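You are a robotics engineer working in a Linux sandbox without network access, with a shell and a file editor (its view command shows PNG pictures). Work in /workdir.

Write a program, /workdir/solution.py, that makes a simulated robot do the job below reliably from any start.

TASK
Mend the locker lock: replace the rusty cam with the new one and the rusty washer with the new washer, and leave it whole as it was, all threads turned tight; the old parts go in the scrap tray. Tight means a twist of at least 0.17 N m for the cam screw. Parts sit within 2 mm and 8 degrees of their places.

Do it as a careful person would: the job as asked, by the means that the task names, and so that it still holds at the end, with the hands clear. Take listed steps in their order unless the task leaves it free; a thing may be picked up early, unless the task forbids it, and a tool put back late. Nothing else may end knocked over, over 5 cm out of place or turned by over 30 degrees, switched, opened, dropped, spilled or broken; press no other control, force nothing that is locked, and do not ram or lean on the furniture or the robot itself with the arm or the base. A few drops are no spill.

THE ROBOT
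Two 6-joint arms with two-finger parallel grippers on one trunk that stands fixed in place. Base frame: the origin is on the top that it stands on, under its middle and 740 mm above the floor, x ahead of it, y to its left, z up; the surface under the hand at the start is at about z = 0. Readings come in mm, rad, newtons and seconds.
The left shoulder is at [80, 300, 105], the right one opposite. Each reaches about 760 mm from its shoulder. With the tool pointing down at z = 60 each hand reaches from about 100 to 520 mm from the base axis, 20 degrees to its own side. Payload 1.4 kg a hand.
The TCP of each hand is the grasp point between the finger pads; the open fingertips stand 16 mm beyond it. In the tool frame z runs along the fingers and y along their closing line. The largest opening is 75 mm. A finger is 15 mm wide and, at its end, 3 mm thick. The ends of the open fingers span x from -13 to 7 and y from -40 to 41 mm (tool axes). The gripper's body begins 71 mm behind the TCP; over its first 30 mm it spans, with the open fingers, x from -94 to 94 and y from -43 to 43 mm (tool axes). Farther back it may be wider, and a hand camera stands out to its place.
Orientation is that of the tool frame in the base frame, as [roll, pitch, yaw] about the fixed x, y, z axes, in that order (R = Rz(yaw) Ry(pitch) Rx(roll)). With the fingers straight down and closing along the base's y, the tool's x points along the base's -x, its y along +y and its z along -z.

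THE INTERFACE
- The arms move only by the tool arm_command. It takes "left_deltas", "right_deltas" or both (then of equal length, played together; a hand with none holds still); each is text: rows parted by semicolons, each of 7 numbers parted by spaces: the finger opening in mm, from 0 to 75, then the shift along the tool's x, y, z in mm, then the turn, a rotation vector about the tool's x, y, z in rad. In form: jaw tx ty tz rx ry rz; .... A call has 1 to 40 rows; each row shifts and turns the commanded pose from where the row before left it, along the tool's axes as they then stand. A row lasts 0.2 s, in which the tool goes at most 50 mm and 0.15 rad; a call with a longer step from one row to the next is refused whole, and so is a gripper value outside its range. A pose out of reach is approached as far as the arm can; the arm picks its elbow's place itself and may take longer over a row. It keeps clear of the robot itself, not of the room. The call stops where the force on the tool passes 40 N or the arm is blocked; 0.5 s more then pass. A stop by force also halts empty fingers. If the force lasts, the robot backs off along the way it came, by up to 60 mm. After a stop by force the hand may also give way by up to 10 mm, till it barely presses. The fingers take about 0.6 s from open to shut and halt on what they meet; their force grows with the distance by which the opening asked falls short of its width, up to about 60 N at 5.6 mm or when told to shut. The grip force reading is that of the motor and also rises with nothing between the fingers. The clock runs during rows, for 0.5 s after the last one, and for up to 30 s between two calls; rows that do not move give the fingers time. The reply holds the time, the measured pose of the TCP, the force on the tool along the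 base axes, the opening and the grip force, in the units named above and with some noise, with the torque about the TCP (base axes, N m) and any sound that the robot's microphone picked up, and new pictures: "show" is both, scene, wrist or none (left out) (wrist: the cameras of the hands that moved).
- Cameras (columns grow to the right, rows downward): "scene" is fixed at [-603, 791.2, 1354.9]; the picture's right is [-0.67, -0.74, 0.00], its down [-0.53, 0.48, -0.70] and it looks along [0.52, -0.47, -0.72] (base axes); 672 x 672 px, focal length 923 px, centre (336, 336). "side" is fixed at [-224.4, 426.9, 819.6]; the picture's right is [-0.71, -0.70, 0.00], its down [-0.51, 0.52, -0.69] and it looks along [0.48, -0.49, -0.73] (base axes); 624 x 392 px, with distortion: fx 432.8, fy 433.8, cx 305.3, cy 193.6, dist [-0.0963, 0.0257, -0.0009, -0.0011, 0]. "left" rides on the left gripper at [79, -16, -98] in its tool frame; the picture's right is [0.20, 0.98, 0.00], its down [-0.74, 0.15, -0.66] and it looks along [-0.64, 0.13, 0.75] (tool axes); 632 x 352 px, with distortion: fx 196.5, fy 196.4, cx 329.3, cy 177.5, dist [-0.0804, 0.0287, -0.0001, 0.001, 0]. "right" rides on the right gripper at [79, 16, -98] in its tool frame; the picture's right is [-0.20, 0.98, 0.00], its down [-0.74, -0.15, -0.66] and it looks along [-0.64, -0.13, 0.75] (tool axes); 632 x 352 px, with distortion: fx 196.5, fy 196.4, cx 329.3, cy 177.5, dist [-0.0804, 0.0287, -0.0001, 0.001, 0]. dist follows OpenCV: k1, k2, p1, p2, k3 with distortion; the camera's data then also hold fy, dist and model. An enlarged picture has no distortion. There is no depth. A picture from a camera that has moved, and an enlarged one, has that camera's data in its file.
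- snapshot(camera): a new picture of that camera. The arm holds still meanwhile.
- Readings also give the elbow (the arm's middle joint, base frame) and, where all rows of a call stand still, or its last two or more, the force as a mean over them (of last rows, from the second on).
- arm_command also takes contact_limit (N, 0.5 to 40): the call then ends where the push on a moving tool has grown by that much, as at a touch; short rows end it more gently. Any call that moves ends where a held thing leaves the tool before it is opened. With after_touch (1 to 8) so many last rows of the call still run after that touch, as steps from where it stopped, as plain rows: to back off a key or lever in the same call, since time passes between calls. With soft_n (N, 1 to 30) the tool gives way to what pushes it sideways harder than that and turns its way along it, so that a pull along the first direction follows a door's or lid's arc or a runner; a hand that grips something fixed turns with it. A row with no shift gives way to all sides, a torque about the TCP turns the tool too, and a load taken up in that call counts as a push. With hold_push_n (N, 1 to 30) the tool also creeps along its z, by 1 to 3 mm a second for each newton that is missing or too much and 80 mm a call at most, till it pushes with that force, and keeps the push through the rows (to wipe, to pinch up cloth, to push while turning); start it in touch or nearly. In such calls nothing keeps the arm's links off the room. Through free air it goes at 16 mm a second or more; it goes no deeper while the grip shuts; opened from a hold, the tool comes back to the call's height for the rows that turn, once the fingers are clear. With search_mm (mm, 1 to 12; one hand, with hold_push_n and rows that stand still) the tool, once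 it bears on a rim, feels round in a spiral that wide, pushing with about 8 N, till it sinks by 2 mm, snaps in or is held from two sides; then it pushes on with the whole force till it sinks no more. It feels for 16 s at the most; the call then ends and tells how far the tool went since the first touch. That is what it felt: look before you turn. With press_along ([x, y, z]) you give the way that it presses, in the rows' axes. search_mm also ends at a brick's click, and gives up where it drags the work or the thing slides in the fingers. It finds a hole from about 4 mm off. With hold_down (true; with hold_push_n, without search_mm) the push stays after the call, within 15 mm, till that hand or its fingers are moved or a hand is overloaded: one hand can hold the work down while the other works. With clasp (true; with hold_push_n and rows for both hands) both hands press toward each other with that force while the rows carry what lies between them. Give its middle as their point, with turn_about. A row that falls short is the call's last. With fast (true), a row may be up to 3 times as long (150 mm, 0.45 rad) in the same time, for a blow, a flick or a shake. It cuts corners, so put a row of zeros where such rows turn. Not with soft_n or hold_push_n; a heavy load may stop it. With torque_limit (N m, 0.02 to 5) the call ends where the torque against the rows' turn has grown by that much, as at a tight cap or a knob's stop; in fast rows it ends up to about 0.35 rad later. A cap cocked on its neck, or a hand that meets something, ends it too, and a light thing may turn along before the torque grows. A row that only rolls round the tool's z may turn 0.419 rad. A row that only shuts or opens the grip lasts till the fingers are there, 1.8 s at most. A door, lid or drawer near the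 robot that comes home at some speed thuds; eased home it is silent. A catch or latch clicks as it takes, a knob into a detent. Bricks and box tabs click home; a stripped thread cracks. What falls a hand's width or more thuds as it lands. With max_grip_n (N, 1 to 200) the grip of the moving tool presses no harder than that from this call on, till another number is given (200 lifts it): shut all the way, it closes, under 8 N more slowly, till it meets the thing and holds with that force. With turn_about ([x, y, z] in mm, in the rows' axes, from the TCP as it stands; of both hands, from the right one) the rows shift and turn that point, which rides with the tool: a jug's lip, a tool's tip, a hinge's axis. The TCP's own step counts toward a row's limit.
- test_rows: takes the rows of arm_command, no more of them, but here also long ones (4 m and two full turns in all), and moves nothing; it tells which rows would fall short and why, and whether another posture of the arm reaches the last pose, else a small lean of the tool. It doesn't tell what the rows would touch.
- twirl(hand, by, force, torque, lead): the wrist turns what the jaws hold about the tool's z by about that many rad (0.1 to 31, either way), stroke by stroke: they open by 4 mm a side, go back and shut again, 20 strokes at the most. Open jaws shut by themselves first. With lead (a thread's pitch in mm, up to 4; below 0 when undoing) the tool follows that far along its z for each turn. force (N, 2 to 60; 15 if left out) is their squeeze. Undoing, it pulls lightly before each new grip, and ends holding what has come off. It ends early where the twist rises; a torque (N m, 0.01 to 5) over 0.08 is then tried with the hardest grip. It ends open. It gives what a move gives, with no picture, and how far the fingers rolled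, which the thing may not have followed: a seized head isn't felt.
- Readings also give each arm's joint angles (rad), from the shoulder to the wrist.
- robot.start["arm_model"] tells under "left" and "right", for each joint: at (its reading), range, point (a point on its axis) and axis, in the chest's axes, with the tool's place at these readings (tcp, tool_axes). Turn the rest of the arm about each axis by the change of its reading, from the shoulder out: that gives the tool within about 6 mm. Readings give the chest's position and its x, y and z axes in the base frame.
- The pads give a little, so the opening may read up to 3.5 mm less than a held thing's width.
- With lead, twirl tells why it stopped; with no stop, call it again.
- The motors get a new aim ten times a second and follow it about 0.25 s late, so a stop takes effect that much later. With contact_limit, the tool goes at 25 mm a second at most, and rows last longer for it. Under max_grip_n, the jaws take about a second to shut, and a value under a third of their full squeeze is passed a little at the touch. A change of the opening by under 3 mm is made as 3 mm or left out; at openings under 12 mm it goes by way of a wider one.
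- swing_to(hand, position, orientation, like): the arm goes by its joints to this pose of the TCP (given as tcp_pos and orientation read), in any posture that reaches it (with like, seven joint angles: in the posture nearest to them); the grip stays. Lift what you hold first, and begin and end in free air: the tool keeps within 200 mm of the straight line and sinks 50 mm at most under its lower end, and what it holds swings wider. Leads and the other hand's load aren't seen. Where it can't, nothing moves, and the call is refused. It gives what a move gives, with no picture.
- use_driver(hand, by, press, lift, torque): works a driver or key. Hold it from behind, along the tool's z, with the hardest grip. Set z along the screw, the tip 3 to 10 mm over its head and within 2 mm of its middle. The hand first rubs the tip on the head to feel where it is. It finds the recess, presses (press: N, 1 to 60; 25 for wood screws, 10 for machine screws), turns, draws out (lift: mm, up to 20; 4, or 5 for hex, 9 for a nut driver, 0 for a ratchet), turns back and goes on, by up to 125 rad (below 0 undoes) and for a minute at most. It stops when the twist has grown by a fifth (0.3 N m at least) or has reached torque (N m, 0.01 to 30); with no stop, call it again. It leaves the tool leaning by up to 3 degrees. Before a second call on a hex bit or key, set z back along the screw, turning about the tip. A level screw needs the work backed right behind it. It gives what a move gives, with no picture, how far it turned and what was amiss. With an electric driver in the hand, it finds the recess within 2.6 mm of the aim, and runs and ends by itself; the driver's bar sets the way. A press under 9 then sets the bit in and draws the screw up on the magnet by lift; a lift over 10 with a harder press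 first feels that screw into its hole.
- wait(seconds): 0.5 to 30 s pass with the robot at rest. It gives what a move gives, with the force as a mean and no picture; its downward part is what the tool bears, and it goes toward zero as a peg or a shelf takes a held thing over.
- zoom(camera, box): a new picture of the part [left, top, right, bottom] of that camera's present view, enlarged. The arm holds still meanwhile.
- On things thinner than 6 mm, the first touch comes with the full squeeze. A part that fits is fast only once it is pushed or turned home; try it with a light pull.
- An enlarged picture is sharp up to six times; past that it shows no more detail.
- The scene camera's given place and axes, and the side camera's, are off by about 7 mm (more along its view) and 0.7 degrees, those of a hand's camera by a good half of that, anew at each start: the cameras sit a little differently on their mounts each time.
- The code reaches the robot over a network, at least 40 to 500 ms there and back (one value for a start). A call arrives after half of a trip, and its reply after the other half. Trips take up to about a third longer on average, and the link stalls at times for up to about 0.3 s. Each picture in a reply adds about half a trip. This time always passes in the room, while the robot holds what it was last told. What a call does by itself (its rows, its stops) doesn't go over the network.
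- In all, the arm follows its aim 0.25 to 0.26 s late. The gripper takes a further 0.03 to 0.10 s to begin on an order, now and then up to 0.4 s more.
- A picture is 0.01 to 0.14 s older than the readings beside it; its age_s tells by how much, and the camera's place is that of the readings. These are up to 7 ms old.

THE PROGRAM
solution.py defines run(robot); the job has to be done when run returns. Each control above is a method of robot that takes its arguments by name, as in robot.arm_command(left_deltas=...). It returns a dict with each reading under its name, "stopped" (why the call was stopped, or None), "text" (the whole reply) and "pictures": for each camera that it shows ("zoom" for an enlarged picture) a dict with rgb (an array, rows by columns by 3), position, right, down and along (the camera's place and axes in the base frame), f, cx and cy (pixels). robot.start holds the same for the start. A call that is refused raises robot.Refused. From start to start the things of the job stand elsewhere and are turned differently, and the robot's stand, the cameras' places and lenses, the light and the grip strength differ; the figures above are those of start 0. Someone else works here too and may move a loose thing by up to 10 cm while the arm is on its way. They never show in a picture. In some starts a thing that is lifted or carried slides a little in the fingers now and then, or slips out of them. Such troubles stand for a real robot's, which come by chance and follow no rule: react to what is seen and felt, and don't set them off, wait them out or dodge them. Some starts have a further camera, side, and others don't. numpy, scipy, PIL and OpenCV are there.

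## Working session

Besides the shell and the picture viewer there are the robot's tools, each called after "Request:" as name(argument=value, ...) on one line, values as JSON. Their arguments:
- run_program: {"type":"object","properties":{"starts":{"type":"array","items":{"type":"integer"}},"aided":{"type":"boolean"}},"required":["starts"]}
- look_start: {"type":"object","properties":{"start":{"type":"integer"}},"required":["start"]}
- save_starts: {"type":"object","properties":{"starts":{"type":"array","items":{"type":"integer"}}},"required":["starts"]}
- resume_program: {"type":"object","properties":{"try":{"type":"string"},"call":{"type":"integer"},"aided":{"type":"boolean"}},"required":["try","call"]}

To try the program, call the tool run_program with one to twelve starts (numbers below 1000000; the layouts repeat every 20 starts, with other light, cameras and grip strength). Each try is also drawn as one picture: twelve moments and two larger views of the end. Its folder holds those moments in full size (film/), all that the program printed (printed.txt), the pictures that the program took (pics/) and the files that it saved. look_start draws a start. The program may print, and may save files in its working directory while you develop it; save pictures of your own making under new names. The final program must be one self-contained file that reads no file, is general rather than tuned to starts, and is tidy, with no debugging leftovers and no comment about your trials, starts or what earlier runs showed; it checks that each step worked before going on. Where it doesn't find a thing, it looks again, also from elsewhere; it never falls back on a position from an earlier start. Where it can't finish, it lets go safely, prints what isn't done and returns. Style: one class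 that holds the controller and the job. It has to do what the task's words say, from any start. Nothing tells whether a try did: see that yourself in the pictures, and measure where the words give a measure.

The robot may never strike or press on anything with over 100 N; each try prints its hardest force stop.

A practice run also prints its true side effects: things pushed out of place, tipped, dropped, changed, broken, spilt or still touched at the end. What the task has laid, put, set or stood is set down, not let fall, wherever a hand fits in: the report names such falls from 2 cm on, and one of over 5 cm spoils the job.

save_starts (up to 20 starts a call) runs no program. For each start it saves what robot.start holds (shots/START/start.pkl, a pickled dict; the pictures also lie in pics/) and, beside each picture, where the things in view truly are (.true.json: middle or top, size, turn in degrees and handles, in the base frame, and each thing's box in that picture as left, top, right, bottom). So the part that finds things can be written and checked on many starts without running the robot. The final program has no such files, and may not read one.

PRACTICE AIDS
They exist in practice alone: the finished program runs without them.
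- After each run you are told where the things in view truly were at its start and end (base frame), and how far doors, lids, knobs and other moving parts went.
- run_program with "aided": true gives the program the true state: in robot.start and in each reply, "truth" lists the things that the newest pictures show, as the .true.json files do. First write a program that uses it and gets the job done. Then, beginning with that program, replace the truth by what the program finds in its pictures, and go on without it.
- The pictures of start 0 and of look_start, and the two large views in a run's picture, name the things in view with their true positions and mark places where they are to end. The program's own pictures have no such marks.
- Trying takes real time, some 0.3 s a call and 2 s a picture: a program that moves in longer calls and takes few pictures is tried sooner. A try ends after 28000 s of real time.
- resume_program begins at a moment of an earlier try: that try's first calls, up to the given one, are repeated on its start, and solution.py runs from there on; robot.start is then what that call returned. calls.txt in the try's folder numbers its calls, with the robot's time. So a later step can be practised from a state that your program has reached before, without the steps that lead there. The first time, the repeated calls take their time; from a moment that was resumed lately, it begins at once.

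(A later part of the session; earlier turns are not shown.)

```bash
cd /workdir; cat src/50_controller.py src/60_sight.py
```

```text
# ------------------------------------------------------------------------------------ the robot

JOINTS = [0, 1, 3, 4, 5, 6]
DEAD_BAND = np.array([8, 25, 17, 19, 19, 13]) * 1e-3  # rad that a joint may rest off its command
BREAKAWAY = np.array([[10, 30, 20, 19, 18, 12], [10, 22, 20, 19, 18, 12]]) * 1e-3
JOINT_SETS = np.array(list(product([0, 1], repeat=6))[1:], float)
FINGERTIPS, SCREW_TIP = shift(z=16), shift(z=-10)
TRAVEL_HEIGHT, FREE_AHEAD, FOOT_ROOM = 130, 370, 200
HOVER = 30  # height over a grip from which it is looked at
GRIP_DEPTH = 2.5  # how far the fingertips reach below a plate's top face
HEAD_GRIP = 1.7  # height of the fingertips over the underside of the screw's flange
HEAD_HOLD = shift(z=HEAD_GRIP) @ reaching(0)
ON_SPINDLE = 2.8  # height of a plate that lies on the spindle's end
SNUG, TIGHT = .1, (.22, .2, .18)  # N m; the lower twists are for fingers that slip at the higher
RUN_UP = 45  # degrees of free turn, which a stop on torque needs to tell the joints' friction
AIMS = [(0, 0), (0, -.5), (0, .5), (.7, 0), (-.7, 0), (0, -1), (0, 1)]  # tried around a hole's middle
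LEANING = [(0, 0), *arc(15)[:-1:8], *arc(28)[:-1:4]]  # tilts at which a loose plate is looked for
LEANS, STEEP_LEANS = (0, 5, 10, 15, 20, 25, 30, -10), (37, 44)
PARKING_COST, HOPELESS, RELAY_COST = 12, 80, 100
OLD_PARTS, NEW_PARTS = ("rusty cam", "rusty washer"), ("new washer", "new cam")
SPOTS = {"tray": list(product((-24, 0, 24), (-14, 0, 14), (-26,))), "board": [(-43, -18, 0), (43, -18, 0)]}
STROKE = 105  # degrees that the hand turns to either side of the arm's direction
VIEWPOINTS = [(200, 190, 10), (300, 200, 0), (240, 110, 60),  # x, y and heading toward the middle
              (300, 330, -20), (170, 100, 30), (340, 80, 30), (230, 300, 90), (200, 380, -30)]


class Unfinished(Exception):
    """A step that could not be done."""


class LockRepair:
    def __init__(self, robot):
        self.robot = robot
        self.left, self.right = self.hands = [self.make_hand(name) for name in ("left", "right")]
        self.read(robot.start)
        for hand in self.hands:
            hand.aim, hand.command = hand.joints, hand.pose
            hand.stated_mount = inverse(hand.pose) @ camera_pose(robot.start["pictures"][hand.name])
            hand.mount = hand.stated_mount
        self.places, self.ring, self.laid, self.failed = {}, {}, [], []
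        self.screw_parked = False

    # -- kinematics

    def make_hand(self, name):
        start = self.robot.start
        model, picture = start["arm_model"][name], start["pictures"][name]
        chest = np.array(start["chest position"])
        axes = np.array(model["axis"])[JOINTS]
        tool = Rotation.from_matrix(np.array(model["tool_axes"]).T).as_matrix()
        return Record(
            name=name, side=1 if name == "left" else -1, jaw=75, held=None, lock=None,
            rest=np.array(model["at"])[JOINTS], limits=np.array(model["range"])[JOINTS] + (.015, -.015),
            points=np.array(model["point"])[JOINTS] + chest,
            axes=axes / np.linalg.norm(axes, axis=1)[:, None],
            tool=frame(tool, model["tcp"] + chest), breakaway=BREAKAWAY.copy(),
            focal=picture["f"], centre=np.array([picture["cx"], picture["cy"]]),
            size=np.array(picture["rgb"].shape[1::-1]))

    @staticmethod
    def forward(hand, joints):
        """The tool's pose and Jacobian at these joint angles."""
        pose, axes, points = np.eye(4), [], []
        for axis, point, angle in zip(hand.axes, hand.points, joints - hand.rest):
            axes.append(pose[:3, :3] @ axis)
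            points.append(apply(pose, point))
            turn = rotation(axis * angle)
            pose = pose @ frame(turn, point - turn @ point)
        pose = pose @ hand.tool
        return pose, np.vstack([np.cross(axes, pose[:3, 3] - points).T, np.transpose(axes)])

    @staticmethod
    def miss(pose, goal):
        return np.r_[goal[:3, 3] - pose[:3, 3], rotvec(goal @ inverse(pose))]

    def approach(self, hand, goal, joints):
        """The joint angles near these that come closest to a pose, and by how many mm they miss it."""
        low, high = hand.limits.T
        weight = np.array([1, 1, 1, 200, 200, 200])
        for _ in range(16):
            pose, jacobian = self.forward(hand, joints)
            error, jacobian = self.miss(pose, goal) * weight, jacobian * weight[:, None]
            if np.abs(error).max() < .002:
                break
            pull = jacobian.T @ error
            jacobian *= np.where(pull < 0, joints > low, joints < high)
            damping = np.eye(6) * (1 + np.linalg.norm(error))
            step = np.linalg.solve(jacobian.T @ jacobian + damping, jacobian.T @ error)
            joints = np.clip(joints + step * .3 / max(.3, np.abs(step).max()), low, high)
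        return joints, np.linalg.norm(error)

    def posture(self, hand, goal, margin=.04):
        """Joint angles for a pose, and whether they reach it with a margin to their limits."""
        bearing = self.bearing(hand, goal[:3, 3])
        base, roll = np.radians([bearing, wrap(yaw_of(goal) + 180 - bearing)]) * np.sign(hand.axes[[0, 5], 2])
        joints, missed = self.approach(hand, goal, np.array([base, .4, 1.5, 1.1, np.pi / 2, roll]))
        return joints, missed < .1 and np.abs(joints[:, None] - hand.limits).min() > margin

    @staticmethod
    def bearing(hand, point):
        x, y = point[:2] - hand.points[0, :2]
        return np.degrees(np.arctan2(y, x))

    # -- motion

    def read(self, reply):
        for hand in self.hands:
            turn = Rotation.from_euler("xyz", reply[hand.name + "_orientation"]).as_matrix()
            hand.pose = frame(turn, reply[hand.name + "_tcp_pos"])
            coarse = np.array(reply[hand.name + "_joint angles"])[JOINTS]
            hand.joints = self.approach(hand, hand.pose, coarse)[0]
            hand.width = reply[hand.name + "_gripper_width"]
        return reply

    def aim_here(self, hand):
        """Command the pose that the hand has, since a stop leaves the command at an unknown place."""
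        hand.aim, hand.command = hand.joints, hand.pose
        angles = Rotation.from_matrix(hand.pose[:3, :3]).as_euler("xyz")
        with suppress(self.robot.Refused):
            self.read(self.robot.swing_to(hand=hand.name, position=hand.pose[:3, 3].tolist(),
                                          orientation=angles.tolist(),
                                          like=np.insert(hand.joints, 2, 0).tolist()))

    def stations(self, hand, start, end):
        """The fewest tool poses between two sets of joint angles such that each step fits a row."""
        count = int(np.abs(end - start).max() / .145) + 1
        while True:
            poses = [self.forward(hand, joints)[0] for joints in np.linspace(start, end, count + 1)]
            steps = [self.miss(a, b) for a, b in zip(poses, poses[1:])]
            if all(np.linalg.norm(s[:3]) < 30 and np.linalg.norm(s[3:]) < .145 for s in steps):
                return poses[1:]
            count += 1

    @staticmethod
    def row(hand, pose):
        """The row that takes the command to a pose, rounded as the robot does, so no error adds up."""
        step = inverse(hand.command) @ pose
        move, turn = step[:3, 3].round(1), np.radians(np.degrees(rotvec(step)).round(2))
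        hand.command = hand.command @ frame(rotation(turn), move)
        return " ".join(f"{x:.6f}" for x in (hand.jaw, *move, *turn))

    def play(self, hand, path, jaw=None, **limits):
        """Run through joint angles, a row or more for each. Tells why it was stopped, if it was."""
        if jaw is not None:
            hand.jaw = jaw
        rows = []
        for joints in np.clip(path, *hand.limits.T):
            rows += [self.row(hand, pose) for pose in self.stations(hand, hand.aim, joints)]
            hand.aim = joints
        for first in range(0, len(rows), 40):
            limits[hand.name + "_deltas"] = ";".join(rows[first:first + 40])
            reply = self.read(self.robot.arm_command(**limits))
            if reply["stopped"] or "out of reach" in reply["text"]:
                self.aim_here(hand)
                return reply["stopped"] or "out of reach"
        return None

    def line(self, hand, goal, step=20, start=None):
        """Joint angles along the straight way to a pose, or as close to it as the arm gets."""
        joints = hand.aim if start is None else start
        pose, path = self.forward(hand, joints)[0], []
        whole = self.miss(pose, goal)
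        count = int(max(np.linalg.norm(whole[:3]) / step, np.linalg.norm(whole[3:]) / .14)) + 1
        for k in range(1, count + 1):
            joints = self.approach(hand, blend(pose, goal, k / count), joints)[0]
            path.append(joints)
        return path

    @staticmethod
    def shake(joints):
        """A dying shake about these joint angles, which leaves friction nothing to hold."""
        swing = DEAD_BAND * [1, 1, -1, 1, 1, 1]
        sizes = np.linspace(1.5, .9, 8) * np.resize([1, -1], 8)
        return [joints + swing * size for size in np.repeat(sizes, 2)] + [joints]

    def glide(self, hand, goal, **options):
        path = self.line(hand, goal)
        return self.play(hand, path + self.shake(path[-1]), **options)

    def overhead(self, hand, pose):
        """Joint angles at travel height over a pose, off the robot's feet and within the arm's reach."""
        pose = shift(z=max(0, TRAVEL_HEIGHT - pose[2, 3])) @ pose
        for away in self.from_feet(hand, pose):
            pose = shift(*away * (FOOT_ROOM / np.linalg.norm(away) - 1)) @ pose
        inward = spin(z=self.bearing(hand, pose[:3, 3]))[:3, 0] * -1
        for back in range(0, 70, 10):
            joints, reached = self.posture(hand, shift(*inward * back) @ pose)
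            if reached:
                break
        return joints

    @staticmethod
    def from_feet(hand, pose):
        """The ways to a pose from the arm's own foot and from the mast, where these are close."""
        ways = [pose[:2, 3] - foot for foot in (hand.points[0, :2], 0)]
        return [way for way in ways if np.linalg.norm(way) < FOOT_ROOM]

    def way_up(self, hand):
        return self.line(hand, self.forward(hand, self.overhead(hand, hand.command))[0])

    def crossing(self, hand, start, end):
        """Joint angles for a swing between two postures, drawn back from the leaflet behind the door."""
        limit = max(FREE_AHEAD, *(self.forward(hand, joints)[0][0, 3] for joints in (start, end)))
        path = []
        for joints in np.linspace(start, end, int(np.abs(end - start).max() / .13) + 2)[1:]:
            pose = self.forward(hand, joints)[0]
            path.append(self.approach(hand, shift(min(0, limit - pose[0, 3])) @ pose, joints)[0])
        return path

    def travel(self, hand, goal, **options):
        """Go up, across and down to a pose."""
        for _ in range(2):
            path = self.way_up(hand)
            path += self.crossing(hand, path[-1], self.overhead(hand, goal))
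            path += self.line(hand, goal, start=path[-1])
            if np.linalg.norm((self.forward(hand, path[-1])[0] - goal)[:3, 3]) > 40:
                break
            if not self.play(hand, path, **options) or np.linalg.norm((hand.pose - goal)[:3, 3]) < 15:
                return
        raise Unfinished(f"the {hand.name} hand's way is blocked")

    def rise(self, hand, height):
        self.play(hand, self.line(hand, shift(z=height) @ hand.pose, step=6, start=hand.joints))

    def trim(self, hand, goal, tolerance, tries=12, learn=True, point=FINGERTIPS):
        """Nudge single joints past their friction until a point of the tool is within mm and degrees.

        Tells whether it has come near.
        """
        weight = 1 / np.r_[tolerance[:3], np.radians([tolerance[3]] * 3)]
        while True:
            error = self.miss(hand.pose @ point, goal @ point)
            if tries <= 0 or (np.abs(error * weight) < (1, 1, 1, 2, 2, 2)).all():
                return np.linalg.norm(error[:3]) < 3.5
            jacobian = self.forward(hand, hand.joints)[1]
            jacobian[:3] += np.cross(jacobian[3:].T, hand.pose[:3, :3] @ point[:3, 3]).T
            stopped = self.nudge(hand, self.best_nudge(jacobian * weight[:, None], error * weight), learn)
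            tries -= 3 if stopped else 1

    @staticmethod
    def best_nudge(jacobian, error):
        """The joint steps that promise the least error, given that each step scatters."""
        effect = (jacobian ** 2).sum(0)
        choices = []
        for used in JOINT_SETS:
            part = jacobian * used
            step = np.linalg.solve(part.T @ part + np.diag(effect * .04), part.T @ error)
            scatter = effect @ (used * .0005 ** 2 + .04 * step ** 2)
            choices.append((((error - part @ step) ** 2).sum() + scatter, step))
        step = min(choices, key=lambda choice: choice[0])[1]
        return step * min(1, .03 / np.abs(step).max())

    def nudge(self, hand, step, learn=True):
        before, entry = hand.joints, ((step > 0).astype(int), np.arange(6))
        size = np.abs(step)
        kick = np.sign(step) * (hand.breakaway[entry] + np.minimum(size / .7, size + .003))
        stopped = self.play(hand, [before + kick, before + kick, before + step])
        if learn and not stopped:
            short = (size - (hand.joints - before) * np.sign(step)) * (size > 0) * (size < .008)
            hand.breakaway[entry] += np.clip(.5 * short, -.003, .002)
            hand.breakaway = np.clip(hand.breakaway, .4 * BREAKAWAY, 1.6 * BREAKAWAY)
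        return stopped

    def set_jaw(self, hand, opening, **options):
        self.play(hand, [hand.aim], jaw=opening, **options)

    def let_go(self, hand, opening):
        """Take the push off the hand, open it and lift it away."""
        self.play(hand, [hand.joints])
        self.set_jaw(hand, opening)
        hand.held = None
        self.rise(hand, HOVER)

    def park(self, hand):
        self.travel(hand, shift(360, 400 * hand.side, 115) @ reaching(15 * hand.side))

    # -- sight

    def look(self, hand, point=None, span=56):
        """A picture from a hand's camera: all of its view, or so many mm around a point."""
        half, middle = hand.size / 2, hand.size / 2
        if point is not None:
            local = apply(inverse(hand.pose @ hand.mount), point)
            depth = max(local[2], 30)
            half = half * np.clip(span * hand.focal / depth / hand.size[1], 1 / 6, 1)
            middle = np.clip(hand.centre + hand.focal * local[:2] / depth, half, hand.size - half)
        box = [int(round(x)) for x in (*(middle - half), *(middle + half))]
        picture = self.robot.zoom(camera=hand.name, box=box)["pictures"]["zoom"]
        hand.pose = camera_pose(picture) @ inverse(hand.stated_mount)
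        view = make_view(picture, hand.pose @ hand.mount)
        view.screens = [silhouette(view, apply(hand.pose, solid), 4) for solid in finger_solids(hand.width)]
        return view

    def calibrate(self, hand):
        """Find out where the camera truly sits on the hand, from where it sees the fingertips."""
        for x, y, heading in VIEWPOINTS:
            self.travel(hand, self.viewpoint(hand, x, y, heading), jaw=60)
            self.read(self.robot.wait(seconds=.5))
            at_rest = hand.pose
            view = self.look(hand, apply(hand.pose, (3, 0, 8)), 55)
            hand.stated_mount = inverse(at_rest) @ hand.pose @ hand.stated_mount
            view.screens, tips = [], hand.pose @ shift(z=16)
            seen = search(view, fingertips(hand.width), tips, 20, yaws=(0,), heights=range(-9, 10, 3),
                          least=.64, slack=(9, 9, 9, .05, .05, .05))
            if seen is not None:
                hand.mount = shift(*-(inverse(tips) @ seen)[:3, 3]) @ hand.mount
                return
        raise Unfinished(f"the {hand.name} camera doesn't show its fingers")

    @staticmethod
    def viewpoint(hand, x, y, heading):
        return shift(x, y * hand.side, 140) @ reaching(-heading * hand.side)

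    def spot(self, hand, names):
        """Search a hand's whole view for things and note where they are. Gives those not found."""
        wide = self.look(hand)
        return [name for name in names if not self.spot_one(hand, wide, name)]

    def spot_one(self, hand, wide, name):
        shape, colour, heights = THINGS[name]
        ground, tried = shift(*apply(hand.pose, (-20, 0, 0))[:2]), []
        for score, guess in candidates(wide, shape, colour, ground, 230, range(0, shape.period, 12), heights):
            if score < .38 or len(tried) == 2:
                break
            if all(np.linalg.norm(guess[:2, 3] - other) > 30 for other in tried):
                tried.append(guess[:2, 3])
                if self.locate(hand, name, guess, 14 + shape.size / 5) is not None:
                    return True
        return False

    def locate(self, hand, name, guess, radius):
        """Measure a thing near a guess and note where it is; None if it isn't there. It may lean."""
        shape, colour, heights = THINGS[name]
        if len(heights) == 1:
            guess = shift(z=heights[0] - guess[2, 3]) @ level(guess)
        if name in MOUNTED and np.linalg.norm((guess - self.places["lock"])[:3, 3]) < 25:
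            shape = MOUNTED[name]
        view = self.look(hand, apply(guess, (*shape.face.mean(0), 0)), 1.25 * shape.size + 1.6 * radius)
        yaws = range(0, shape.period, 10) if radius > 10 else (-6, 0, 6)
        if shape is TRAY:  # its faint rim is told from its foot only by keeping it on the table
            pose = search(view, shape, guess, radius, colour, yaws, (0,), least=.42, slack=(20, 20, .01, .01, .01, 9))
        else:
            pose = search(view, shape, guess, radius, colour, yaws, np.array([-1, 0, 1]) * min(radius / 2, 12))
        if pose is None and radius > 10 and len(heights) > 1:
            pose = search(view, shape, level(guess), radius, colour, yaws, (-8, 4), LEANING)
        if pose is None or not -25 < pose[2, 3] < 90:
            return None
        turn = yaw_of(inverse(guess) @ pose)
        self.places[name] = pose @ spin(z=wrap(turn, shape.period) - turn)
        return self.places[name]

    def survey(self, names, first):
        """Look from one place after another until all these things are found."""
        for viewpoints in (VIEWPOINTS[:3], VIEWPOINTS[3:]):
            for hand in (first, self.other(first)):
                self.make_room(hand)
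                for viewpoint in viewpoints:
                    with suppress(Unfinished):
                        self.travel(hand, self.viewpoint(hand, *viewpoint))
                    names = self.spot(hand, names)
                    if not names:
                        return
        raise Unfinished("not found: " + ", ".join(names))

    def find(self, hand, name):
        """Look for a thing anew: where it was, all round the hand, and then from other places."""
        self.play(hand, self.way_up(hand))
        if self.locate(hand, name, self.places[name], 30) is None and self.spot(hand, [name]):
            self.survey([name], hand)

    def other(self, hand):
        return self.left if hand is self.right else self.right

    def make_room(self, hand):
        other = self.other(hand)
        if other.pose[1, 3] * other.side < 280:
            self.park(other)
```

```bash
cd /workdir; cat src/70_screw.py
```

```text
    # -- turning the screw

    def see_base(self, shape, guess, radius, screw_height=None):
        """The pose of the lock's cam or of the block, by a close look of the right hand, and the picture."""
        for wider in (0, 15, 30):
            middle = apply(guess, (9 * (shape is STACK), 0, 0))
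            view = self.look(self.right, middle, 44 + 1.6 * (radius + wider))
            if screw_height is not None:
                view.screens.append(silhouette(view, apply(guess @ shift(z=screw_height), SCREW.head)))
            pose = search(view, shape, guess, radius + wider)
            if pose is not None:
                return pose, view
        return None, view

    @staticmethod
    def over(thing, heading, height):
        """The tool pose that has the fingertips at a height over a thing."""
        return thing @ shift(z=height) @ reaching(heading - yaw_of(thing))

    def map_lock(self):
        """Measure the lock all along a stroke, as the readings' error changes with the wrist's turn."""
        hand, lock = self.right, level(self.places["lock"])
        headings = self.bearing(hand, lock[:3, 3]) + np.linspace(STROKE, -STROKE, 5)
        self.make_room(hand)
        self.travel(hand, self.over(lock, headings[0], 50), jaw=50)
        lock = self.see_base(STACK, lock, 40)[0]
        for heading in headings:
            if lock is not None:
                self.play(hand, self.orbit(lambda _: lock, heading, 22))
                lock = self.ring[heading] = self.see_base(STACK, lock, 12)[0]
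        if lock is None:
            raise Unfinished("the lock isn't to be seen from close by")
        self.places["lock"] = hand.lock = self.ring[headings[2]]

    def lock_at(self, heading):
        headings = sorted(self.ring)
        share = np.interp(heading, headings, range(len(headings)))
        index = min(int(share), len(headings) - 2)
        return blend(self.ring[headings[index]], self.ring[headings[index + 1]], share - index)

    def heading(self, hand, pose):
        """Which way a tool pose faces, within half a turn of the arm's own direction."""
        bearing = self.bearing(hand, pose[:3, 3])
        return bearing + wrap(yaw_of(pose) + 180 - bearing)

    def orbit(self, lock_at, heading, height):
        """The right hand's way round the lock's axis to a heading, at a height over the cam."""
        hand = self.right
        first = self.heading(hand, hand.command)
        path = self.line(hand, self.over(lock_at(first), first, height))
        for between in np.linspace(first, heading, int(abs(heading - first) / 7.5) + 2)[1:]:
            path += self.line(hand, self.over(lock_at(between), between, height), start=path[-1])
        return path

    def twist(self, turn, pull=0, step=7.5, **limits):
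        """Turn the gripped screw by so many degrees (undoing if above 0), aiming mm above its thread.

        Tells how far the hand turned, how far it rose beyond the thread's lead, and if the twist stopped it.
        """
        hand = self.right
        first = self.heading(hand, hand.pose)
        grip = inverse(self.lock_at(first)) @ hand.pose

        def threaded(angle):
            return self.lock_at(first + angle) @ shift(z=PITCH * angle / 360) @ spin(z=angle) @ grip

        path = [hand.aim]
        for angle in np.linspace(0, turn, int(abs(turn) / step) + 2)[1:]:
            path += self.line(hand, shift(z=pull) @ threaded(angle), start=path[-1])
        stopped = self.play(hand, path[1:], **limits)
        turned = self.heading(hand, hand.pose) - first
        return Record(turned=turned, rise=(hand.pose - threaded(turned))[2, 3],
                      resisted="torque" in (stopped or "") and hand.width > 7)

    def see_screw(self, shape, guess, height):
        """The pose of the screw that stands in the lock or the block, or None, and its height there."""
        base, view = self.see_base(shape, guess, 5, height)
        if base is None:
            return None, height
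        view.screens.pop()
        if shape is STACK:
            starts, play = [base @ shift(z=max(height + more, 0)) for more in (0, -.8, .8, -1.6, 1.6)], .15
        else:
            starts, play = [base @ shift(*aside) for aside in [(0, 0), *arc(.9)[:-1:8]]], .7
        screw = measure(view, SCREW, starts, least=.4, slack=(play, play, .15 / play, .1, .1, .1), reach=.5)
        return screw, (height if screw is None else (inverse(base) @ screw)[2, 3])

    def pinch_head(self, screw, heading):
        """Shut the right hand on the head of a standing screw. Tells whether it has it."""
        hand = self.right
        if not self.trim(hand, self.over(screw, heading, HEAD_GRIP), (1.2, 1.2, .55, 2.5)):
            return False
        self.set_jaw(hand, 0)
        if 7.5 < hand.width < 11:
            return True
        self.set_jaw(hand, 24)
        return False

    def grip_screw(self, heading, height):
        """Take the head of the screw that stands in the lock. Gives the screw's height."""
        for _ in range(5):
            self.play(self.right, self.orbit(self.lock_at, heading, height + 10), jaw=24)
            screw, height = self.see_screw(STACK, self.lock_at(heading), height)
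            if screw is not None and self.pinch_head(screw, heading):
                return height
        raise Unfinished("the screw's head can't be gripped")

    def unscrew(self):
        """Undo the screw stroke by stroke under a light pull, until it comes away in the fingers."""
        hand, height = self.right, 0
        for _ in range(30):
            height = self.grip_screw(min(self.ring), height)
            stroke = self.twist(2 * STROKE, pull=14)
            if stroke.rise > 4 and hand.width > 7:
                hand.held = Record(name="screw", width=11, pose=inverse(HEAD_HOLD))
                return
            if hand.width > 7:
                self.twist(-15, pull=8)
                height += PITCH * (stroke.turned - 15) / 360
            self.set_jaw(hand, 24)
        raise Unfinished("the screw doesn't come out")

    def screw_in(self, height):
        """Turn the screw in stroke by stroke until it bears on the cam, and then tighten it."""
        for _ in range(20):
            run_up = RUN_UP * (height < .6)
            height = self.grip_screw(max(self.ring) - run_up, height)
            if run_up:
                self.twist(run_up)
            stroke = self.twist(-2 * STROKE, pull=-2, torque_limit=SNUG)
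            self.set_jaw(self.right, 24)
            if (stroke.resisted and height < 1.2 or height < -.2) and self.tighten():
                return
            height = max(0, height + PITCH * (stroke.turned + run_up) / 360)
        raise Unfinished("the screw doesn't get tight")

    def tighten(self):
        """Turn the screw slowly onto its seat. Tells whether it withstood the twist that is asked for."""
        for torque in TIGHT:
            self.grip_screw(np.median(list(self.ring)), 0)
            back = self.twist(RUN_UP).turned
            stroke = self.twist(-RUN_UP - 28, pull=-3, step=2, torque_limit=torque)
            self.set_jaw(self.right, 24)
            if stroke.resisted and back + stroke.turned < 12:
                return True
        return False

    # -- carrying the screw

    def see_held_screw(self, also=None):
        """Measure the held screw anew. Gives its pose, None if it is gone, and the picture."""
        hand = self.right
        middle = apply(hand.pose @ hand.held.pose, (0, 0, -5))
        view = self.look(hand, middle, 40) if also is None else self.look(hand, (middle + also) / 2, 52)
        if hand.width < 6:
            return None, view
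        starts = [hand.pose @ inverse(HEAD_HOLD) @ shift(x, 0, 2.5) @ spin(y=tilt) @ shift(z=-2.5)
                  for x in np.arange(-2.8, 3, .7) for tilt in (0, -9, 9, -18, 18)]
        screw = measure(view, LOOSE_SCREW, starts, least=.5, slack=(1, 1, .2, 1, 4, .01), reach=.5)
        if screw is not None:
            hand.held.pose = inverse(hand.pose) @ screw
            view.screens.append(silhouette(view, apply(screw, SCREW.hull), 4))
        return screw, view

    def see_hole(self, shape, guess, radius):
        """Measure the held screw and the thing with the hole beneath it. Gives the latter, or None."""
        screw, view = self.see_held_screw(guess[:3, 3])
        if screw is None:
            return None
        return search(view, shape, guess, radius, yaws=(-4, 0, 4), heights=(-radius / 3, 0, radius / 3),
                      least=.5, slack=(4, 4, 3, 1, 1, 2))

    def follow_hole(self, shape, guess):
        """Measure the thing with the hole again, while the screw is close over it."""
        hand = self.right
        view = self.look(hand, guess[:3, 3], 52)
        view.screens.append(silhouette(view, apply(hand.pose @ hand.held.pose, SCREW.hull), 8))
        seen = search(view, shape, guess, 4, yaws=(0,), heights=(-1.5, 0, 1.5), least=.5,
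                      slack=(3, 3, 2, .7, .7, 1.5))
        return guess if seen is None or np.linalg.norm((seen - guess)[:3, 3]) > 4.5 else seen

    def over_hole(self, hole, heading, height):
        """The tool pose that holds the screw upright with its tip at a height over a hole."""
        tip = hole @ shift(z=height) @ spin(z=heading - yaw_of(hole))
        return self.holding_at(self.right, tip @ inverse(SCREW_TIP))

    def lower_screw(self, shape, hole, heading):
        """Steer the held screw's tip into a hole by sight. Tells whether it is in."""
        hand = self.right
        for height, radius in ((20, 12), (9, 6)):
            self.glide(hand, self.over_hole(hole, heading, height))
            hole = self.see_hole(shape, hole, radius)
            if hole is None:
                return False
        tip = hand.held.pose @ SCREW_TIP
        self.trim(hand, self.over_hole(hole, heading, 3), (.8, .8, 1, 3), 3, point=tip)
        for aim in AIMS:
            presses, before = 0, np.inf
            for _ in range(12):
                hole = self.follow_hole(shape, hole)
                target = hole @ spin(z=heading - yaw_of(hole)) @ shift(*aim)
                *aside, height = (inverse(target) @ hand.pose @ tip)[:3, 3]
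                aside = np.linalg.norm(aside)
                if height < -2.1 and aside < 2.5:
                    return True
                if presses > 2 and height > -.6:
                    break
                presses += bool(presses or height < -.6 or (aside < .55 and height < 2.2))
                hover = np.clip(height + .5, 1.2, 2.1) if aside > max(.55, .75 * before) else 1.2
                goal, before = self.over_hole(target, heading, height - 1.5 if presses else hover), aside
                self.trim(hand, goal, (.25, .25, .6, 4), 1, height > 2, tip)
        return False

    def start_thread(self):
        """Put the held screw in the spindle and turn it until it withstands a pull."""
        hand, heading = self.right, max(self.ring)
        self.make_room(hand)
        for _ in range(6):
            self.travel(hand, self.over_hole(self.lock_at(heading), heading, 40))
            if self.lower_screw(OPEN_LOCK, self.lock_at(heading), heading):
                self.twist(-2 * STROKE, pull=-9)
                self.play(hand, [hand.joints])
                before = hand.pose
                self.rise(hand, 14)
                if (hand.pose - before)[2, 3] < 5 or hand.width < 6:
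                    self.let_go(hand, 24)
                    return
            self.rise(hand, 20)
            if hand.width < 6:
                raise Unfinished("the screw has left the fingers")
        raise Unfinished("the screw's thread doesn't catch")

    def plan_block(self):
        """The right hand's best heading at the spares board's block, or None if it is out of reach."""
        hand, block = self.right, level(self.places["board"] @ shift(*BLOCK_AT, 12))
        obstacles = self.obstacles(hand, "screw")
        poses = {heading: self.over(block, heading, 14)
                 for heading in self.bearing(hand, block[:3, 3]) + np.arange(-105, 106, 15)}
        for heading in sorted(poses, key=lambda each: self.awkwardness(hand, poses[each], 24, obstacles)):
            if self.within_reach(hand, poses[heading], 8):
                return heading
        return None

    def go_to_block(self):
        """Bring the right hand over the block, wherever it now is. Gives its pose and the heading."""
        hand = self.right
        for _ in range(4):
            heading, known = self.plan_block(), self.places["board"]
            if heading is None:
                break
            self.make_room(hand)
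            self.travel(hand, self.over(level(known @ shift(*BLOCK_AT, 12)), heading, 70))
            board = self.locate(hand, "board", known, 40)
            if board is None:
                self.find(hand, "board")
            elif np.linalg.norm((board - known)[:2, 3]) < 20:
                return board @ shift(*BLOCK_AT, 12), heading
        raise Unfinished("the block for the screw can't be reached")

    def park_screw(self):
        """Stand the screw in the block, which frees the right hand."""
        hand = self.right
        for _ in range(4):
            if self.lower_screw(BLOCK, *self.go_to_block()):
                before = hand.pose
                self.play(hand, self.line(hand, shift(z=-17) @ before, step=3, start=hand.joints))
                if (before - hand.pose)[2, 3] > 4:
                    self.let_go(hand, 24)
                    self.screw_parked = True
                    return
            self.rise(hand, 20)
            if hand.width < 6:
                raise Unfinished("the screw has left the fingers")
        raise Unfinished("the screw doesn't go into the block")

    def unpark_screw(self):
        hand = self.right
        for _ in range(5):
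            screw, heading = self.go_to_block()
            for height in (24, 10):
                if screw is not None:
                    self.play(hand, self.line(hand, self.over(screw, heading, height)), jaw=24)
                    screw = self.see_screw(BLOCK, screw, 0)[0]
            if screw is not None and self.pinch_head(screw, heading):
                hand.held = Record(name="screw", width=11, pose=inverse(HEAD_HOLD))
                self.rise(hand, HOVER)
                if hand.width > 6:
                    self.screw_parked = False
                    return
                self.let_go(hand, 24)
        raise Unfinished("the screw can't be taken from the block")
```

```bash
cd /workdir; cat src/75_parts.py src/78_seat.py src/90_job.py
```

```text
    # -- planning

    def obstacles(self, hand, name):
        found = [(np.eye(4), MAST), (level(self.lock_for(hand)), DOOR), (self.places["board"], FITTINGS)]
        if name == "new washer":
            found.append((self.places["board"] @ shift(24.5, 25, 11), SPARE_CAM))
        return [(inverse(pose @ shift(*top)), np.array([length, width]) / 2, radius)
                for pose, boxes in found for top, length, width, radius in boxes]

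    def lock_for(self, hand):
        return self.places["lock"] if hand.lock is None else hand.lock

    def awkwardness(self, hand, pose, opening, obstacles):
        """What speaks against a tool pose: a lean, a far-turned wrist, and things close to the hand."""
        roll = abs(self.heading(hand, pose) - self.bearing(hand, pose[:3, 3]))
        slope = np.degrees(np.arcsin(pose[2, 1]))
        cost = (tilt_of(pose) / 9) ** 2 + (slope / 7) ** 2 + (roll / 70) ** 4
        points = apply(pose, hand_points(opening))
        for into, half, radius in obstacles:
            local = apply(into, points)
            beside = np.linalg.norm(np.maximum(np.abs(local[:, :2]) - half, 0), axis=1) - radius
            inside = np.minimum((np.abs(local[:, :2]) - half).max(1), 0)
            gap = np.maximum(beside + inside, local[:, 2]).min()
            cost += 12 * np.exp(-max(gap, -6) / 3) + 2 * np.exp(-max(gap, 0) / 15)
        return cost

    def within_reach(self, hand, pose, slack):
        """Whether the arm takes a pose with so many mm to spare, and without meeting the robot's feet."""
        outward = spin(z=self.bearing(hand, pose[:3, 3]))[:3, 0]
        above = shift(*outward * slack) @ shift(z=HOVER) @ pose
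        if not all(self.posture(hand, each, .08)[1] for each in (pose, above)):
            return False
        for away in self.from_feet(hand, pose):
            closer = shift(*away / np.linalg.norm(away) * -slack / 4) @ pose
            way = [*np.linspace(hand.aim, self.overhead(hand, pose), 6)[1:],
                   *(self.posture(hand, shift(z=z) @ closer)[0] for z in (HOVER + 10, 0))]
            probe = Record(command=hand.command, jaw=hand.jaw)
            rows = ";".join(self.row(probe, self.forward(hand, joints)[0]) for joints in way)
            if "fall short" in self.robot.test_rows(**{hand.name + "_deltas": rows})["text"]:
                return False
        return True

    def plan_grip(self, hand, name, slack, to_lock=True):
        """The best way for a hand to hold a part, also at the lock if it is to go there, or None."""
        shape, part, obstacles = THINGS[name][0], self.places[name], self.obstacles(hand, name)
        seats = [self.lock_for(hand) @ spin(z=yaw) for yaw in range(0, 360, shape.period)]
        to_lock, options = to_lock and name in NEW_PARTS, []
        leans = LEANS if to_lock or part[2, 3] > 50 else LEANS + STEEP_LEANS
        for (heading, offset, width, cost), lean in product(shape.grips, leans):
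            grip = shift(offset, 0, -GRIP_DEPTH) @ reaching(heading, lean)
            poses = [part @ grip]
            more, play = min((self.awkwardness(hand, poses[0], width + play, obstacles) + 14 / play, play)
                             for play in (14, 7))
            cost += more + sum(5 * np.exp(-np.linalg.norm(self.miss(poses[0], pose)[3:]) / .4)
                               for pose in self.failed)
            if to_lock:
                more, seat = min((self.awkwardness(hand, seat @ grip, width, ()), k)
                                 for k, seat in enumerate(seats))
                cost, poses = cost + more + (lean / 9) ** 2, poses + [seats[seat] @ grip]
            if cost < HOPELESS:
                options.append(Record(cost=cost, hand=hand, grip=grip, width=width, opening=width + play,
                                      poses=poses))
        for option in sorted(options, key=lambda each: each.cost):
            if all(self.within_reach(hand, pose, slack) for pose in option.poses[::-1]):
                return option
        if to_lock and (option := self.plan_grip(hand, name, slack, False)):
            option.cost += RELAY_COST
            return option
        return None

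    def plan_drop(self, hand, place, slack):
        """The best tool pose for laying a part in the tray or on the board, or None."""
        obstacles, options = [(inverse(shift(*top)), np.zeros(2), radius) for top, _, _, radius in MAST], []
        taken = self.laid + [self.places[name][:3, 3] for name in NEW_PARTS]
        for spot, turn, lean in product(SPOTS[place], (-80, -40, 0, 40, 80), LEANS):
            point = apply(self.places[place], spot)
            pose = shift(*point) @ reaching(self.bearing(hand, point) + turn, lean)
            crowded = sum(8 * np.exp(-np.linalg.norm((point - other)[:2]) / 30) for other in taken)
            options.append(Record(cost=self.awkwardness(hand, pose, 40, obstacles) + crowded + abs(spot[1]) / 17,
                                  pose=pose, point=point))
        for option in sorted(options, key=lambda each: each.cost):
            if self.within_reach(hand, option.pose, slack):
                return option
        return None

    def choose_grip(self, name):
        """The best grip of either hand. The right one may have to put the screw away, which counts."""
        for slack in (15, 4):
            plans = [self.plan_grip(hand, name, slack) for hand in self.hands]
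            plans = [plan for plan in plans if plan and not (plan.hand.held and self.plan_block() is None)]
            for plan in plans:
                plan.cost += PARKING_COST * bool(plan.hand.held)
                if name in NEW_PARTS:
                    plan.cost += PARKING_COST * (plan.hand.lock is None)
                else:
                    drop = self.plan_drop(plan.hand, "tray", slack)
                    plan.cost += RELAY_COST if drop is None else drop.cost
            if plans:
                return min(plans, key=lambda plan: plan.cost)
        raise Unfinished(f"the {name} is out of reach")

    # -- carrying parts

    def see_held(self, hand, also=None):
        """Measure the held plate anew. Gives its pose, None if it is gone, and the picture."""
        held = hand.held
        shape, colour, _ = THINGS[held.name]
        guess = hand.pose @ held.pose
        middle = apply(guess, (*shape.face.mean(0), 0))
        if also is None:
            view = self.look(hand, middle, 1.4 * shape.size)
        else:
            view = self.look(hand, (middle + also) / 2, 70)
        if hand.width < held.width - 6:
            return None, view
        guess = hand.pose @ held.pose
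        pose = measure(view, shape, [guess], colour, least=.75, reach=1.2, slack=(3, 3, 3, 6, 6, 6))
        if pose is None:
            ranked = candidates(view, shape, colour, guess, 8, (-12, 0, 12))
            starts = [each @ spin(*tilt) for _, each in ranked for tilt in ((0, 0), *arc(16)[:-1:12])]
            starts += [hand.pose @ shift(z=15) @ spin(y=pivot) @ shift(z=-15) @ held.pose
                       for pivot in range(-48, 49, 12)]
            pose = measure(view, shape, starts, colour)
        if pose is not None:
            held.pose = inverse(hand.pose) @ pose
        return pose, view

    def pick(self, plan, name):
        """Take a cam or washer by its rim. Tells whether it is in the fingers."""
        hand = plan.hand
        self.make_room(hand)
        self.travel(hand, shift(z=HOVER + 10) @ plan.poses[0], jaw=60)
        if self.locate(hand, name, self.places[name], 40) is None:
            return False
        if np.linalg.norm((self.places[name] - self.places["board"])[:2, 3]) < 130:
            self.locate(hand, "board", self.places["board"], 40)
        plan = self.plan_grip(hand, name, 8) or self.plan_grip(hand, name, 0)
        if plan is None:
            return False
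        above = shift(z=HOVER) @ plan.poses[0]
        if np.linalg.norm(self.miss(hand.command, above)[3:]) > .5:
            self.travel(hand, above)
            if self.locate(hand, name, self.places[name], 15) is None:
                return False
        self.glide(hand, shift(z=18) @ self.places[name] @ plan.grip, jaw=plan.opening)
        for height, tolerance in ((7, (1, 1, 1.5, 1.5)), (0, (1, 1, .45, 1.5))):
            part = self.locate(hand, name, self.places[name], 7)
            if part is None or not self.trim(hand, part @ shift(z=height) @ plan.grip, tolerance, 12, height > 0):
                self.failed.append(plan.poses[0])
                return False
        if hand.lock is None and name in OLD_PARTS and not self.failed:
            hand.lock = part @ shift(z=3 * (name == "rusty washer"))
        self.set_jaw(hand, 0)
        if -4 < hand.width - plan.width < 1.5:
            hand.held = Record(name=name, width=plan.width, pose=inverse(plan.grip))
            self.rise(hand, HOVER)
            if self.holds(hand):
                return True
        self.failed.append(plan.poses[0])
        self.let_go(hand, plan.opening)
        return False

    def fetch(self, name):
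        """Get a cam or washer into the fingers of the better hand. Gives that hand."""
        self.failed = []
        for _ in range(7):
            plan = self.choose_grip(name)
            if plan.hand.held:
                self.park_screw()
                continue
            try:
                if self.pick(plan, name):
                    return plan.hand
            except Unfinished:
                self.failed.append(plan.poses[0])
            self.find(plan.hand, name)
        raise Unfinished(f"the {name} can't be picked up")

    def lay_down(self, hand, place):
        """Lay the held part in the tray or on the board. Tells whether it got there."""
        for _ in range(4):
            plan, known = self.plan_drop(hand, place, 15), self.places[place]
            if plan is None:
                return False
            self.make_room(hand)
            self.travel(hand, shift(z=60) @ plan.pose)
            seen = self.locate(hand, place, known, 40)
            if seen is None:
                self.find(hand, place)
            elif np.linalg.norm((seen - known)[:2, 3]) < 30 and (plan := self.plan_drop(hand, place, 5)):
                break
        else:
            raise Unfinished(f"the {place} isn't to be seen from close by")
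        self.glide(hand, shift(z=45) @ plan.pose)
        if not self.holds(hand):
            return False
        self.play(hand, self.line(hand, shift(z=-8) @ plan.pose, step=8))
        self.places[hand.held.name] = level(hand.pose @ hand.held.pose)
        self.laid.append(plan.point)
        self.let_go(hand, hand.held.width + 10)
        return True

    @staticmethod
    def holds(hand):
        return hand.held is not None and hand.width > max(hand.held.width - 12, 6)

    def in_tray(self, name):
        local = inverse(self.places["tray"]) @ self.places[name]
        return abs(local[0, 3]) < 58 and abs(local[1, 3]) < 48 and local[2, 3] < -5

    def regain(self, hand, name):
        """Set aside a part that the hand couldn't deliver, or let it be lost, and find it again."""
        if self.holds(hand) and not self.lay_down(hand, "board") and self.holds(hand):
            raise Unfinished(f"there is no place for the {name}")
        hand.held = None
        self.set_jaw(hand, 60)
        self.find(hand, name)

    # -- seating a plate

    @staticmethod
    def holding_at(hand, pose):
        """The tool pose that puts the held thing at a pose."""
        return pose @ inverse(hand.held.pose)

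    def plan_seating(self, hand, shape):
        """The best of the poses in which the held plate fits the spindle, or None."""
        seats = [self.lock_for(hand) @ spin(z=yaw) for yaw in range(0, 360, shape.period)]
        for seat in sorted(seats, key=lambda each: self.awkwardness(hand, self.holding_at(hand, each), 30, ())):
            pose = self.holding_at(hand, seat)
            if tilt_of(pose) < max(LEANS) + 5 and self.within_reach(hand, pose, 0):
                return seat
        return None

    def see_beneath(self, hand, also=None):
        """Measure the held plate. Gives its pose or None, and the picture of what shows past it."""
        part, view = self.see_held(hand, also)
        if part is not None:
            view.screens.append(plate_screen(view, part, THINGS[hand.held.name][0].outline))
        return part, view

    def steer_on(self, hand, lock):
        """Nudge the held plate about on the spindle's end, which shows in its hole, until it sinks."""
        before = np.inf
        for _ in range(14):
            part, view = self.see_beneath(hand)
            if part is None or (height := (inverse(lock) @ part)[2, 3]) < .7:
                return
            end = lock @ shift(z=height - ON_SPINDLE)
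            seen = search(view, SPINDLE, end, 4, yaws=(0,), heights=(0,), least=.5,
                          slack=(3, 3, .01, .01, .01, 1.5))
            aside = np.inf if seen is None else np.linalg.norm((inverse(seen) @ part)[:2, 3])
            if max(aside, before) < .45 and height < ON_SPINDLE:
                return
            stuck = max(.7, .75 * before) < aside
            before = np.inf if stuck else aside
            goal = (end if seen is None else seen) @ shift(z=ON_SPINDLE + (.4 if stuck else -1.1))
            self.trim(hand, self.holding_at(hand, goal), (.15, .15, .45, 2), 1, False, hand.held.pose)

    def press_home(self, hand, depth):
        """Push the held plate down. Tells whether the square then keeps it from turning and shows in its hole."""
        pressed, yaws = shift(z=-13 - depth) @ hand.pose @ hand.held.pose, []
        self.play(hand, self.line(hand, self.holding_at(hand, pressed), step=3, start=hand.joints))
        for turn in (-12, 12, 2):
            self.play(hand, self.line(hand, self.holding_at(hand, pressed @ spin(z=turn))))
            yaws.append(yaw_of(inverse(pressed) @ hand.pose @ hand.held.pose))
        part, view = self.see_held(hand)
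        if part is None or yaws[1] - yaws[0] > 16:
            return False
        spindle = part @ shift(z=depth)
        bore = search(view, BORE, spindle, 2, yaws=(0,), heights=(0,), least=.5, slack=(2, 2, *[.01] * 4))
        return bore is not None and np.linalg.norm((inverse(spindle) @ bore)[:2, 3]) < .9

    def see_lock(self, hand, lock):
        """Measure the lock past the held plate. None if either isn't to be seen."""
        cam = THINGS[hand.held.name][0] is CAM
        radius = 30 if hand.lock is None else 12
        for clear in (22, -22, 0) if cam and hand.held.pose[0, 0] > .5 else (0, 18, -18):
            self.glide(hand, self.holding_at(hand, lock @ shift(0, clear, 40)))
            part, view = self.see_beneath(hand, lock[:3, 3])
            if part is None:
                return None
            seen = search(view, LOCK_WITH_WASHER if cam else BARE_LOCK, lock, radius, yaws=(0,),
                          heights=np.linspace(-radius, radius, 3) / 4, least=.5,
                          slack=np.array([4, 4, 2, .7, .7, 1.5]) * radius / 12)
            if seen is not None:
                return seen
        return None

    def seat(self, hand):
        """Put the held plate on the spindle. Tells whether it lies there."""
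        shape = THINGS[hand.held.name][0]
        lock = self.plan_seating(hand, shape)
        if lock is None:
            return False
        self.travel(hand, self.holding_at(hand, shift(z=40) @ lock))
        for _ in range(3):
            lock = self.see_lock(hand, lock)
            if lock is None:
                return False
            for _ in range(2):
                self.glide(hand, self.holding_at(hand, lock @ shift(z=14)))
                for height, tolerance, tries in ((5, (.6, .6, 1, 1), 6), (2.5, (.4, .4, .5, 2), 1)):
                    goal = self.holding_at(hand, lock @ shift(z=height))
                    self.trim(hand, goal, tolerance, tries, tries > 1, hand.held.pose)
                self.steer_on(hand, lock)
                if self.press_home(hand, 3 * (shape is WASHER)):
                    self.let_go(hand, hand.held.width + 12)
                    return True
                blocked = (inverse(lock) @ hand.pose @ hand.held.pose)[2, 3]
                lock = lock @ shift(z=np.clip(blocked + 1 - ON_SPINDLE, -3, 3))
                self.rise(hand, 20)
                if not self.holds(hand):
                    return False
        return False

    # -- the job

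    def get_ready(self):
        names = ["tray", "new cam", "new washer", "board", "lock"]
        for hand in self.hands:
            self.make_room(hand)
            self.calibrate(hand)
            names = self.spot(hand, names)
        if names:
            self.survey(names, self.right)
        self.map_lock()

    def scrap(self, name):
        """Take an old part off the lock and lay it in the tray."""
        known = self.right.lock if self.left.lock is None else self.left.lock
        self.places[name] = known @ shift(z=-3 * (name == "rusty washer"))
        for _ in range(5):
            hand = self.fetch(name)
            if self.lay_down(hand, "tray"):
                self.find(hand, "tray")
            else:
                self.regain(hand, name)
            if self.in_tray(name):
                return
        raise Unfinished(f"the {name} doesn't get into the tray")

    def fit_new(self, name):
        """Put a new part on the spindle."""
        for _ in range(5):
            hand = self.fetch(name)
            if self.seat(hand):
                return
            self.regain(hand, name)
        raise Unfinished(f"the {name} doesn't go onto the spindle")

    def put_screw_back(self):
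        if self.screw_parked:
            self.unpark_screw()
        self.start_thread()
        self.screw_in(5.5)

    def inspect(self):
        """See that the new cam lies as the old one did, under a screw that is down."""
        heading = np.median(list(self.ring))
        self.play(self.right, self.orbit(self.lock_at, heading, 22), jaw=50)
        cam = self.see_base(STACK, self.lock_at(heading), 5, 0)[0]
        if cam is None or abs(yaw_of(inverse(self.lock_at(heading)) @ cam)) > 8:
            raise Unfinished("the cam doesn't lie as it did")

    def withdraw(self):
        """Set down whatever is still held and take both hands out of the way."""
        for hand in sorted(self.hands, key=lambda each: each.pose[1, 3] * each.side):
            with suppress(Unfinished, self.robot.Refused):
                if self.holds(hand) and hand.held.name == "screw":
                    self.park_screw()
                elif self.holds(hand):
                    self.lay_down(hand, "board")
            with suppress(Unfinished, self.robot.Refused):
                if self.holds(hand):
                    self.play(hand, self.line(hand, shift(z=-hand.pose[2, 3]) @ hand.pose), contact_limit=6)
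                self.set_jaw(hand, max(hand.width + 10, 24))
                self.park(hand)

    def run(self):
        steps = [("find the parts", self.get_ready),
                 ("take the screw out", self.unscrew),
                 *[(f"scrap the {name}", partial(self.scrap, name)) for name in OLD_PARTS],
                 *[(f"fit the {name}", partial(self.fit_new, name)) for name in NEW_PARTS],
                 ("put the screw back and tighten it", self.put_screw_back),
                 ("check the lock", self.inspect)]
        try:
            while steps:
                steps[0][1]()
                steps.pop(0)
            print("Done: the lock is mended and the old parts are in the tray.")
        except (Unfinished, self.robot.Refused) as trouble:
            print(f"Stopped, as {trouble}. Not done: {'; '.join(name for name, _ in steps)}.")
        self.withdraw()


def run(robot):
    LockRepair(robot).run()
```

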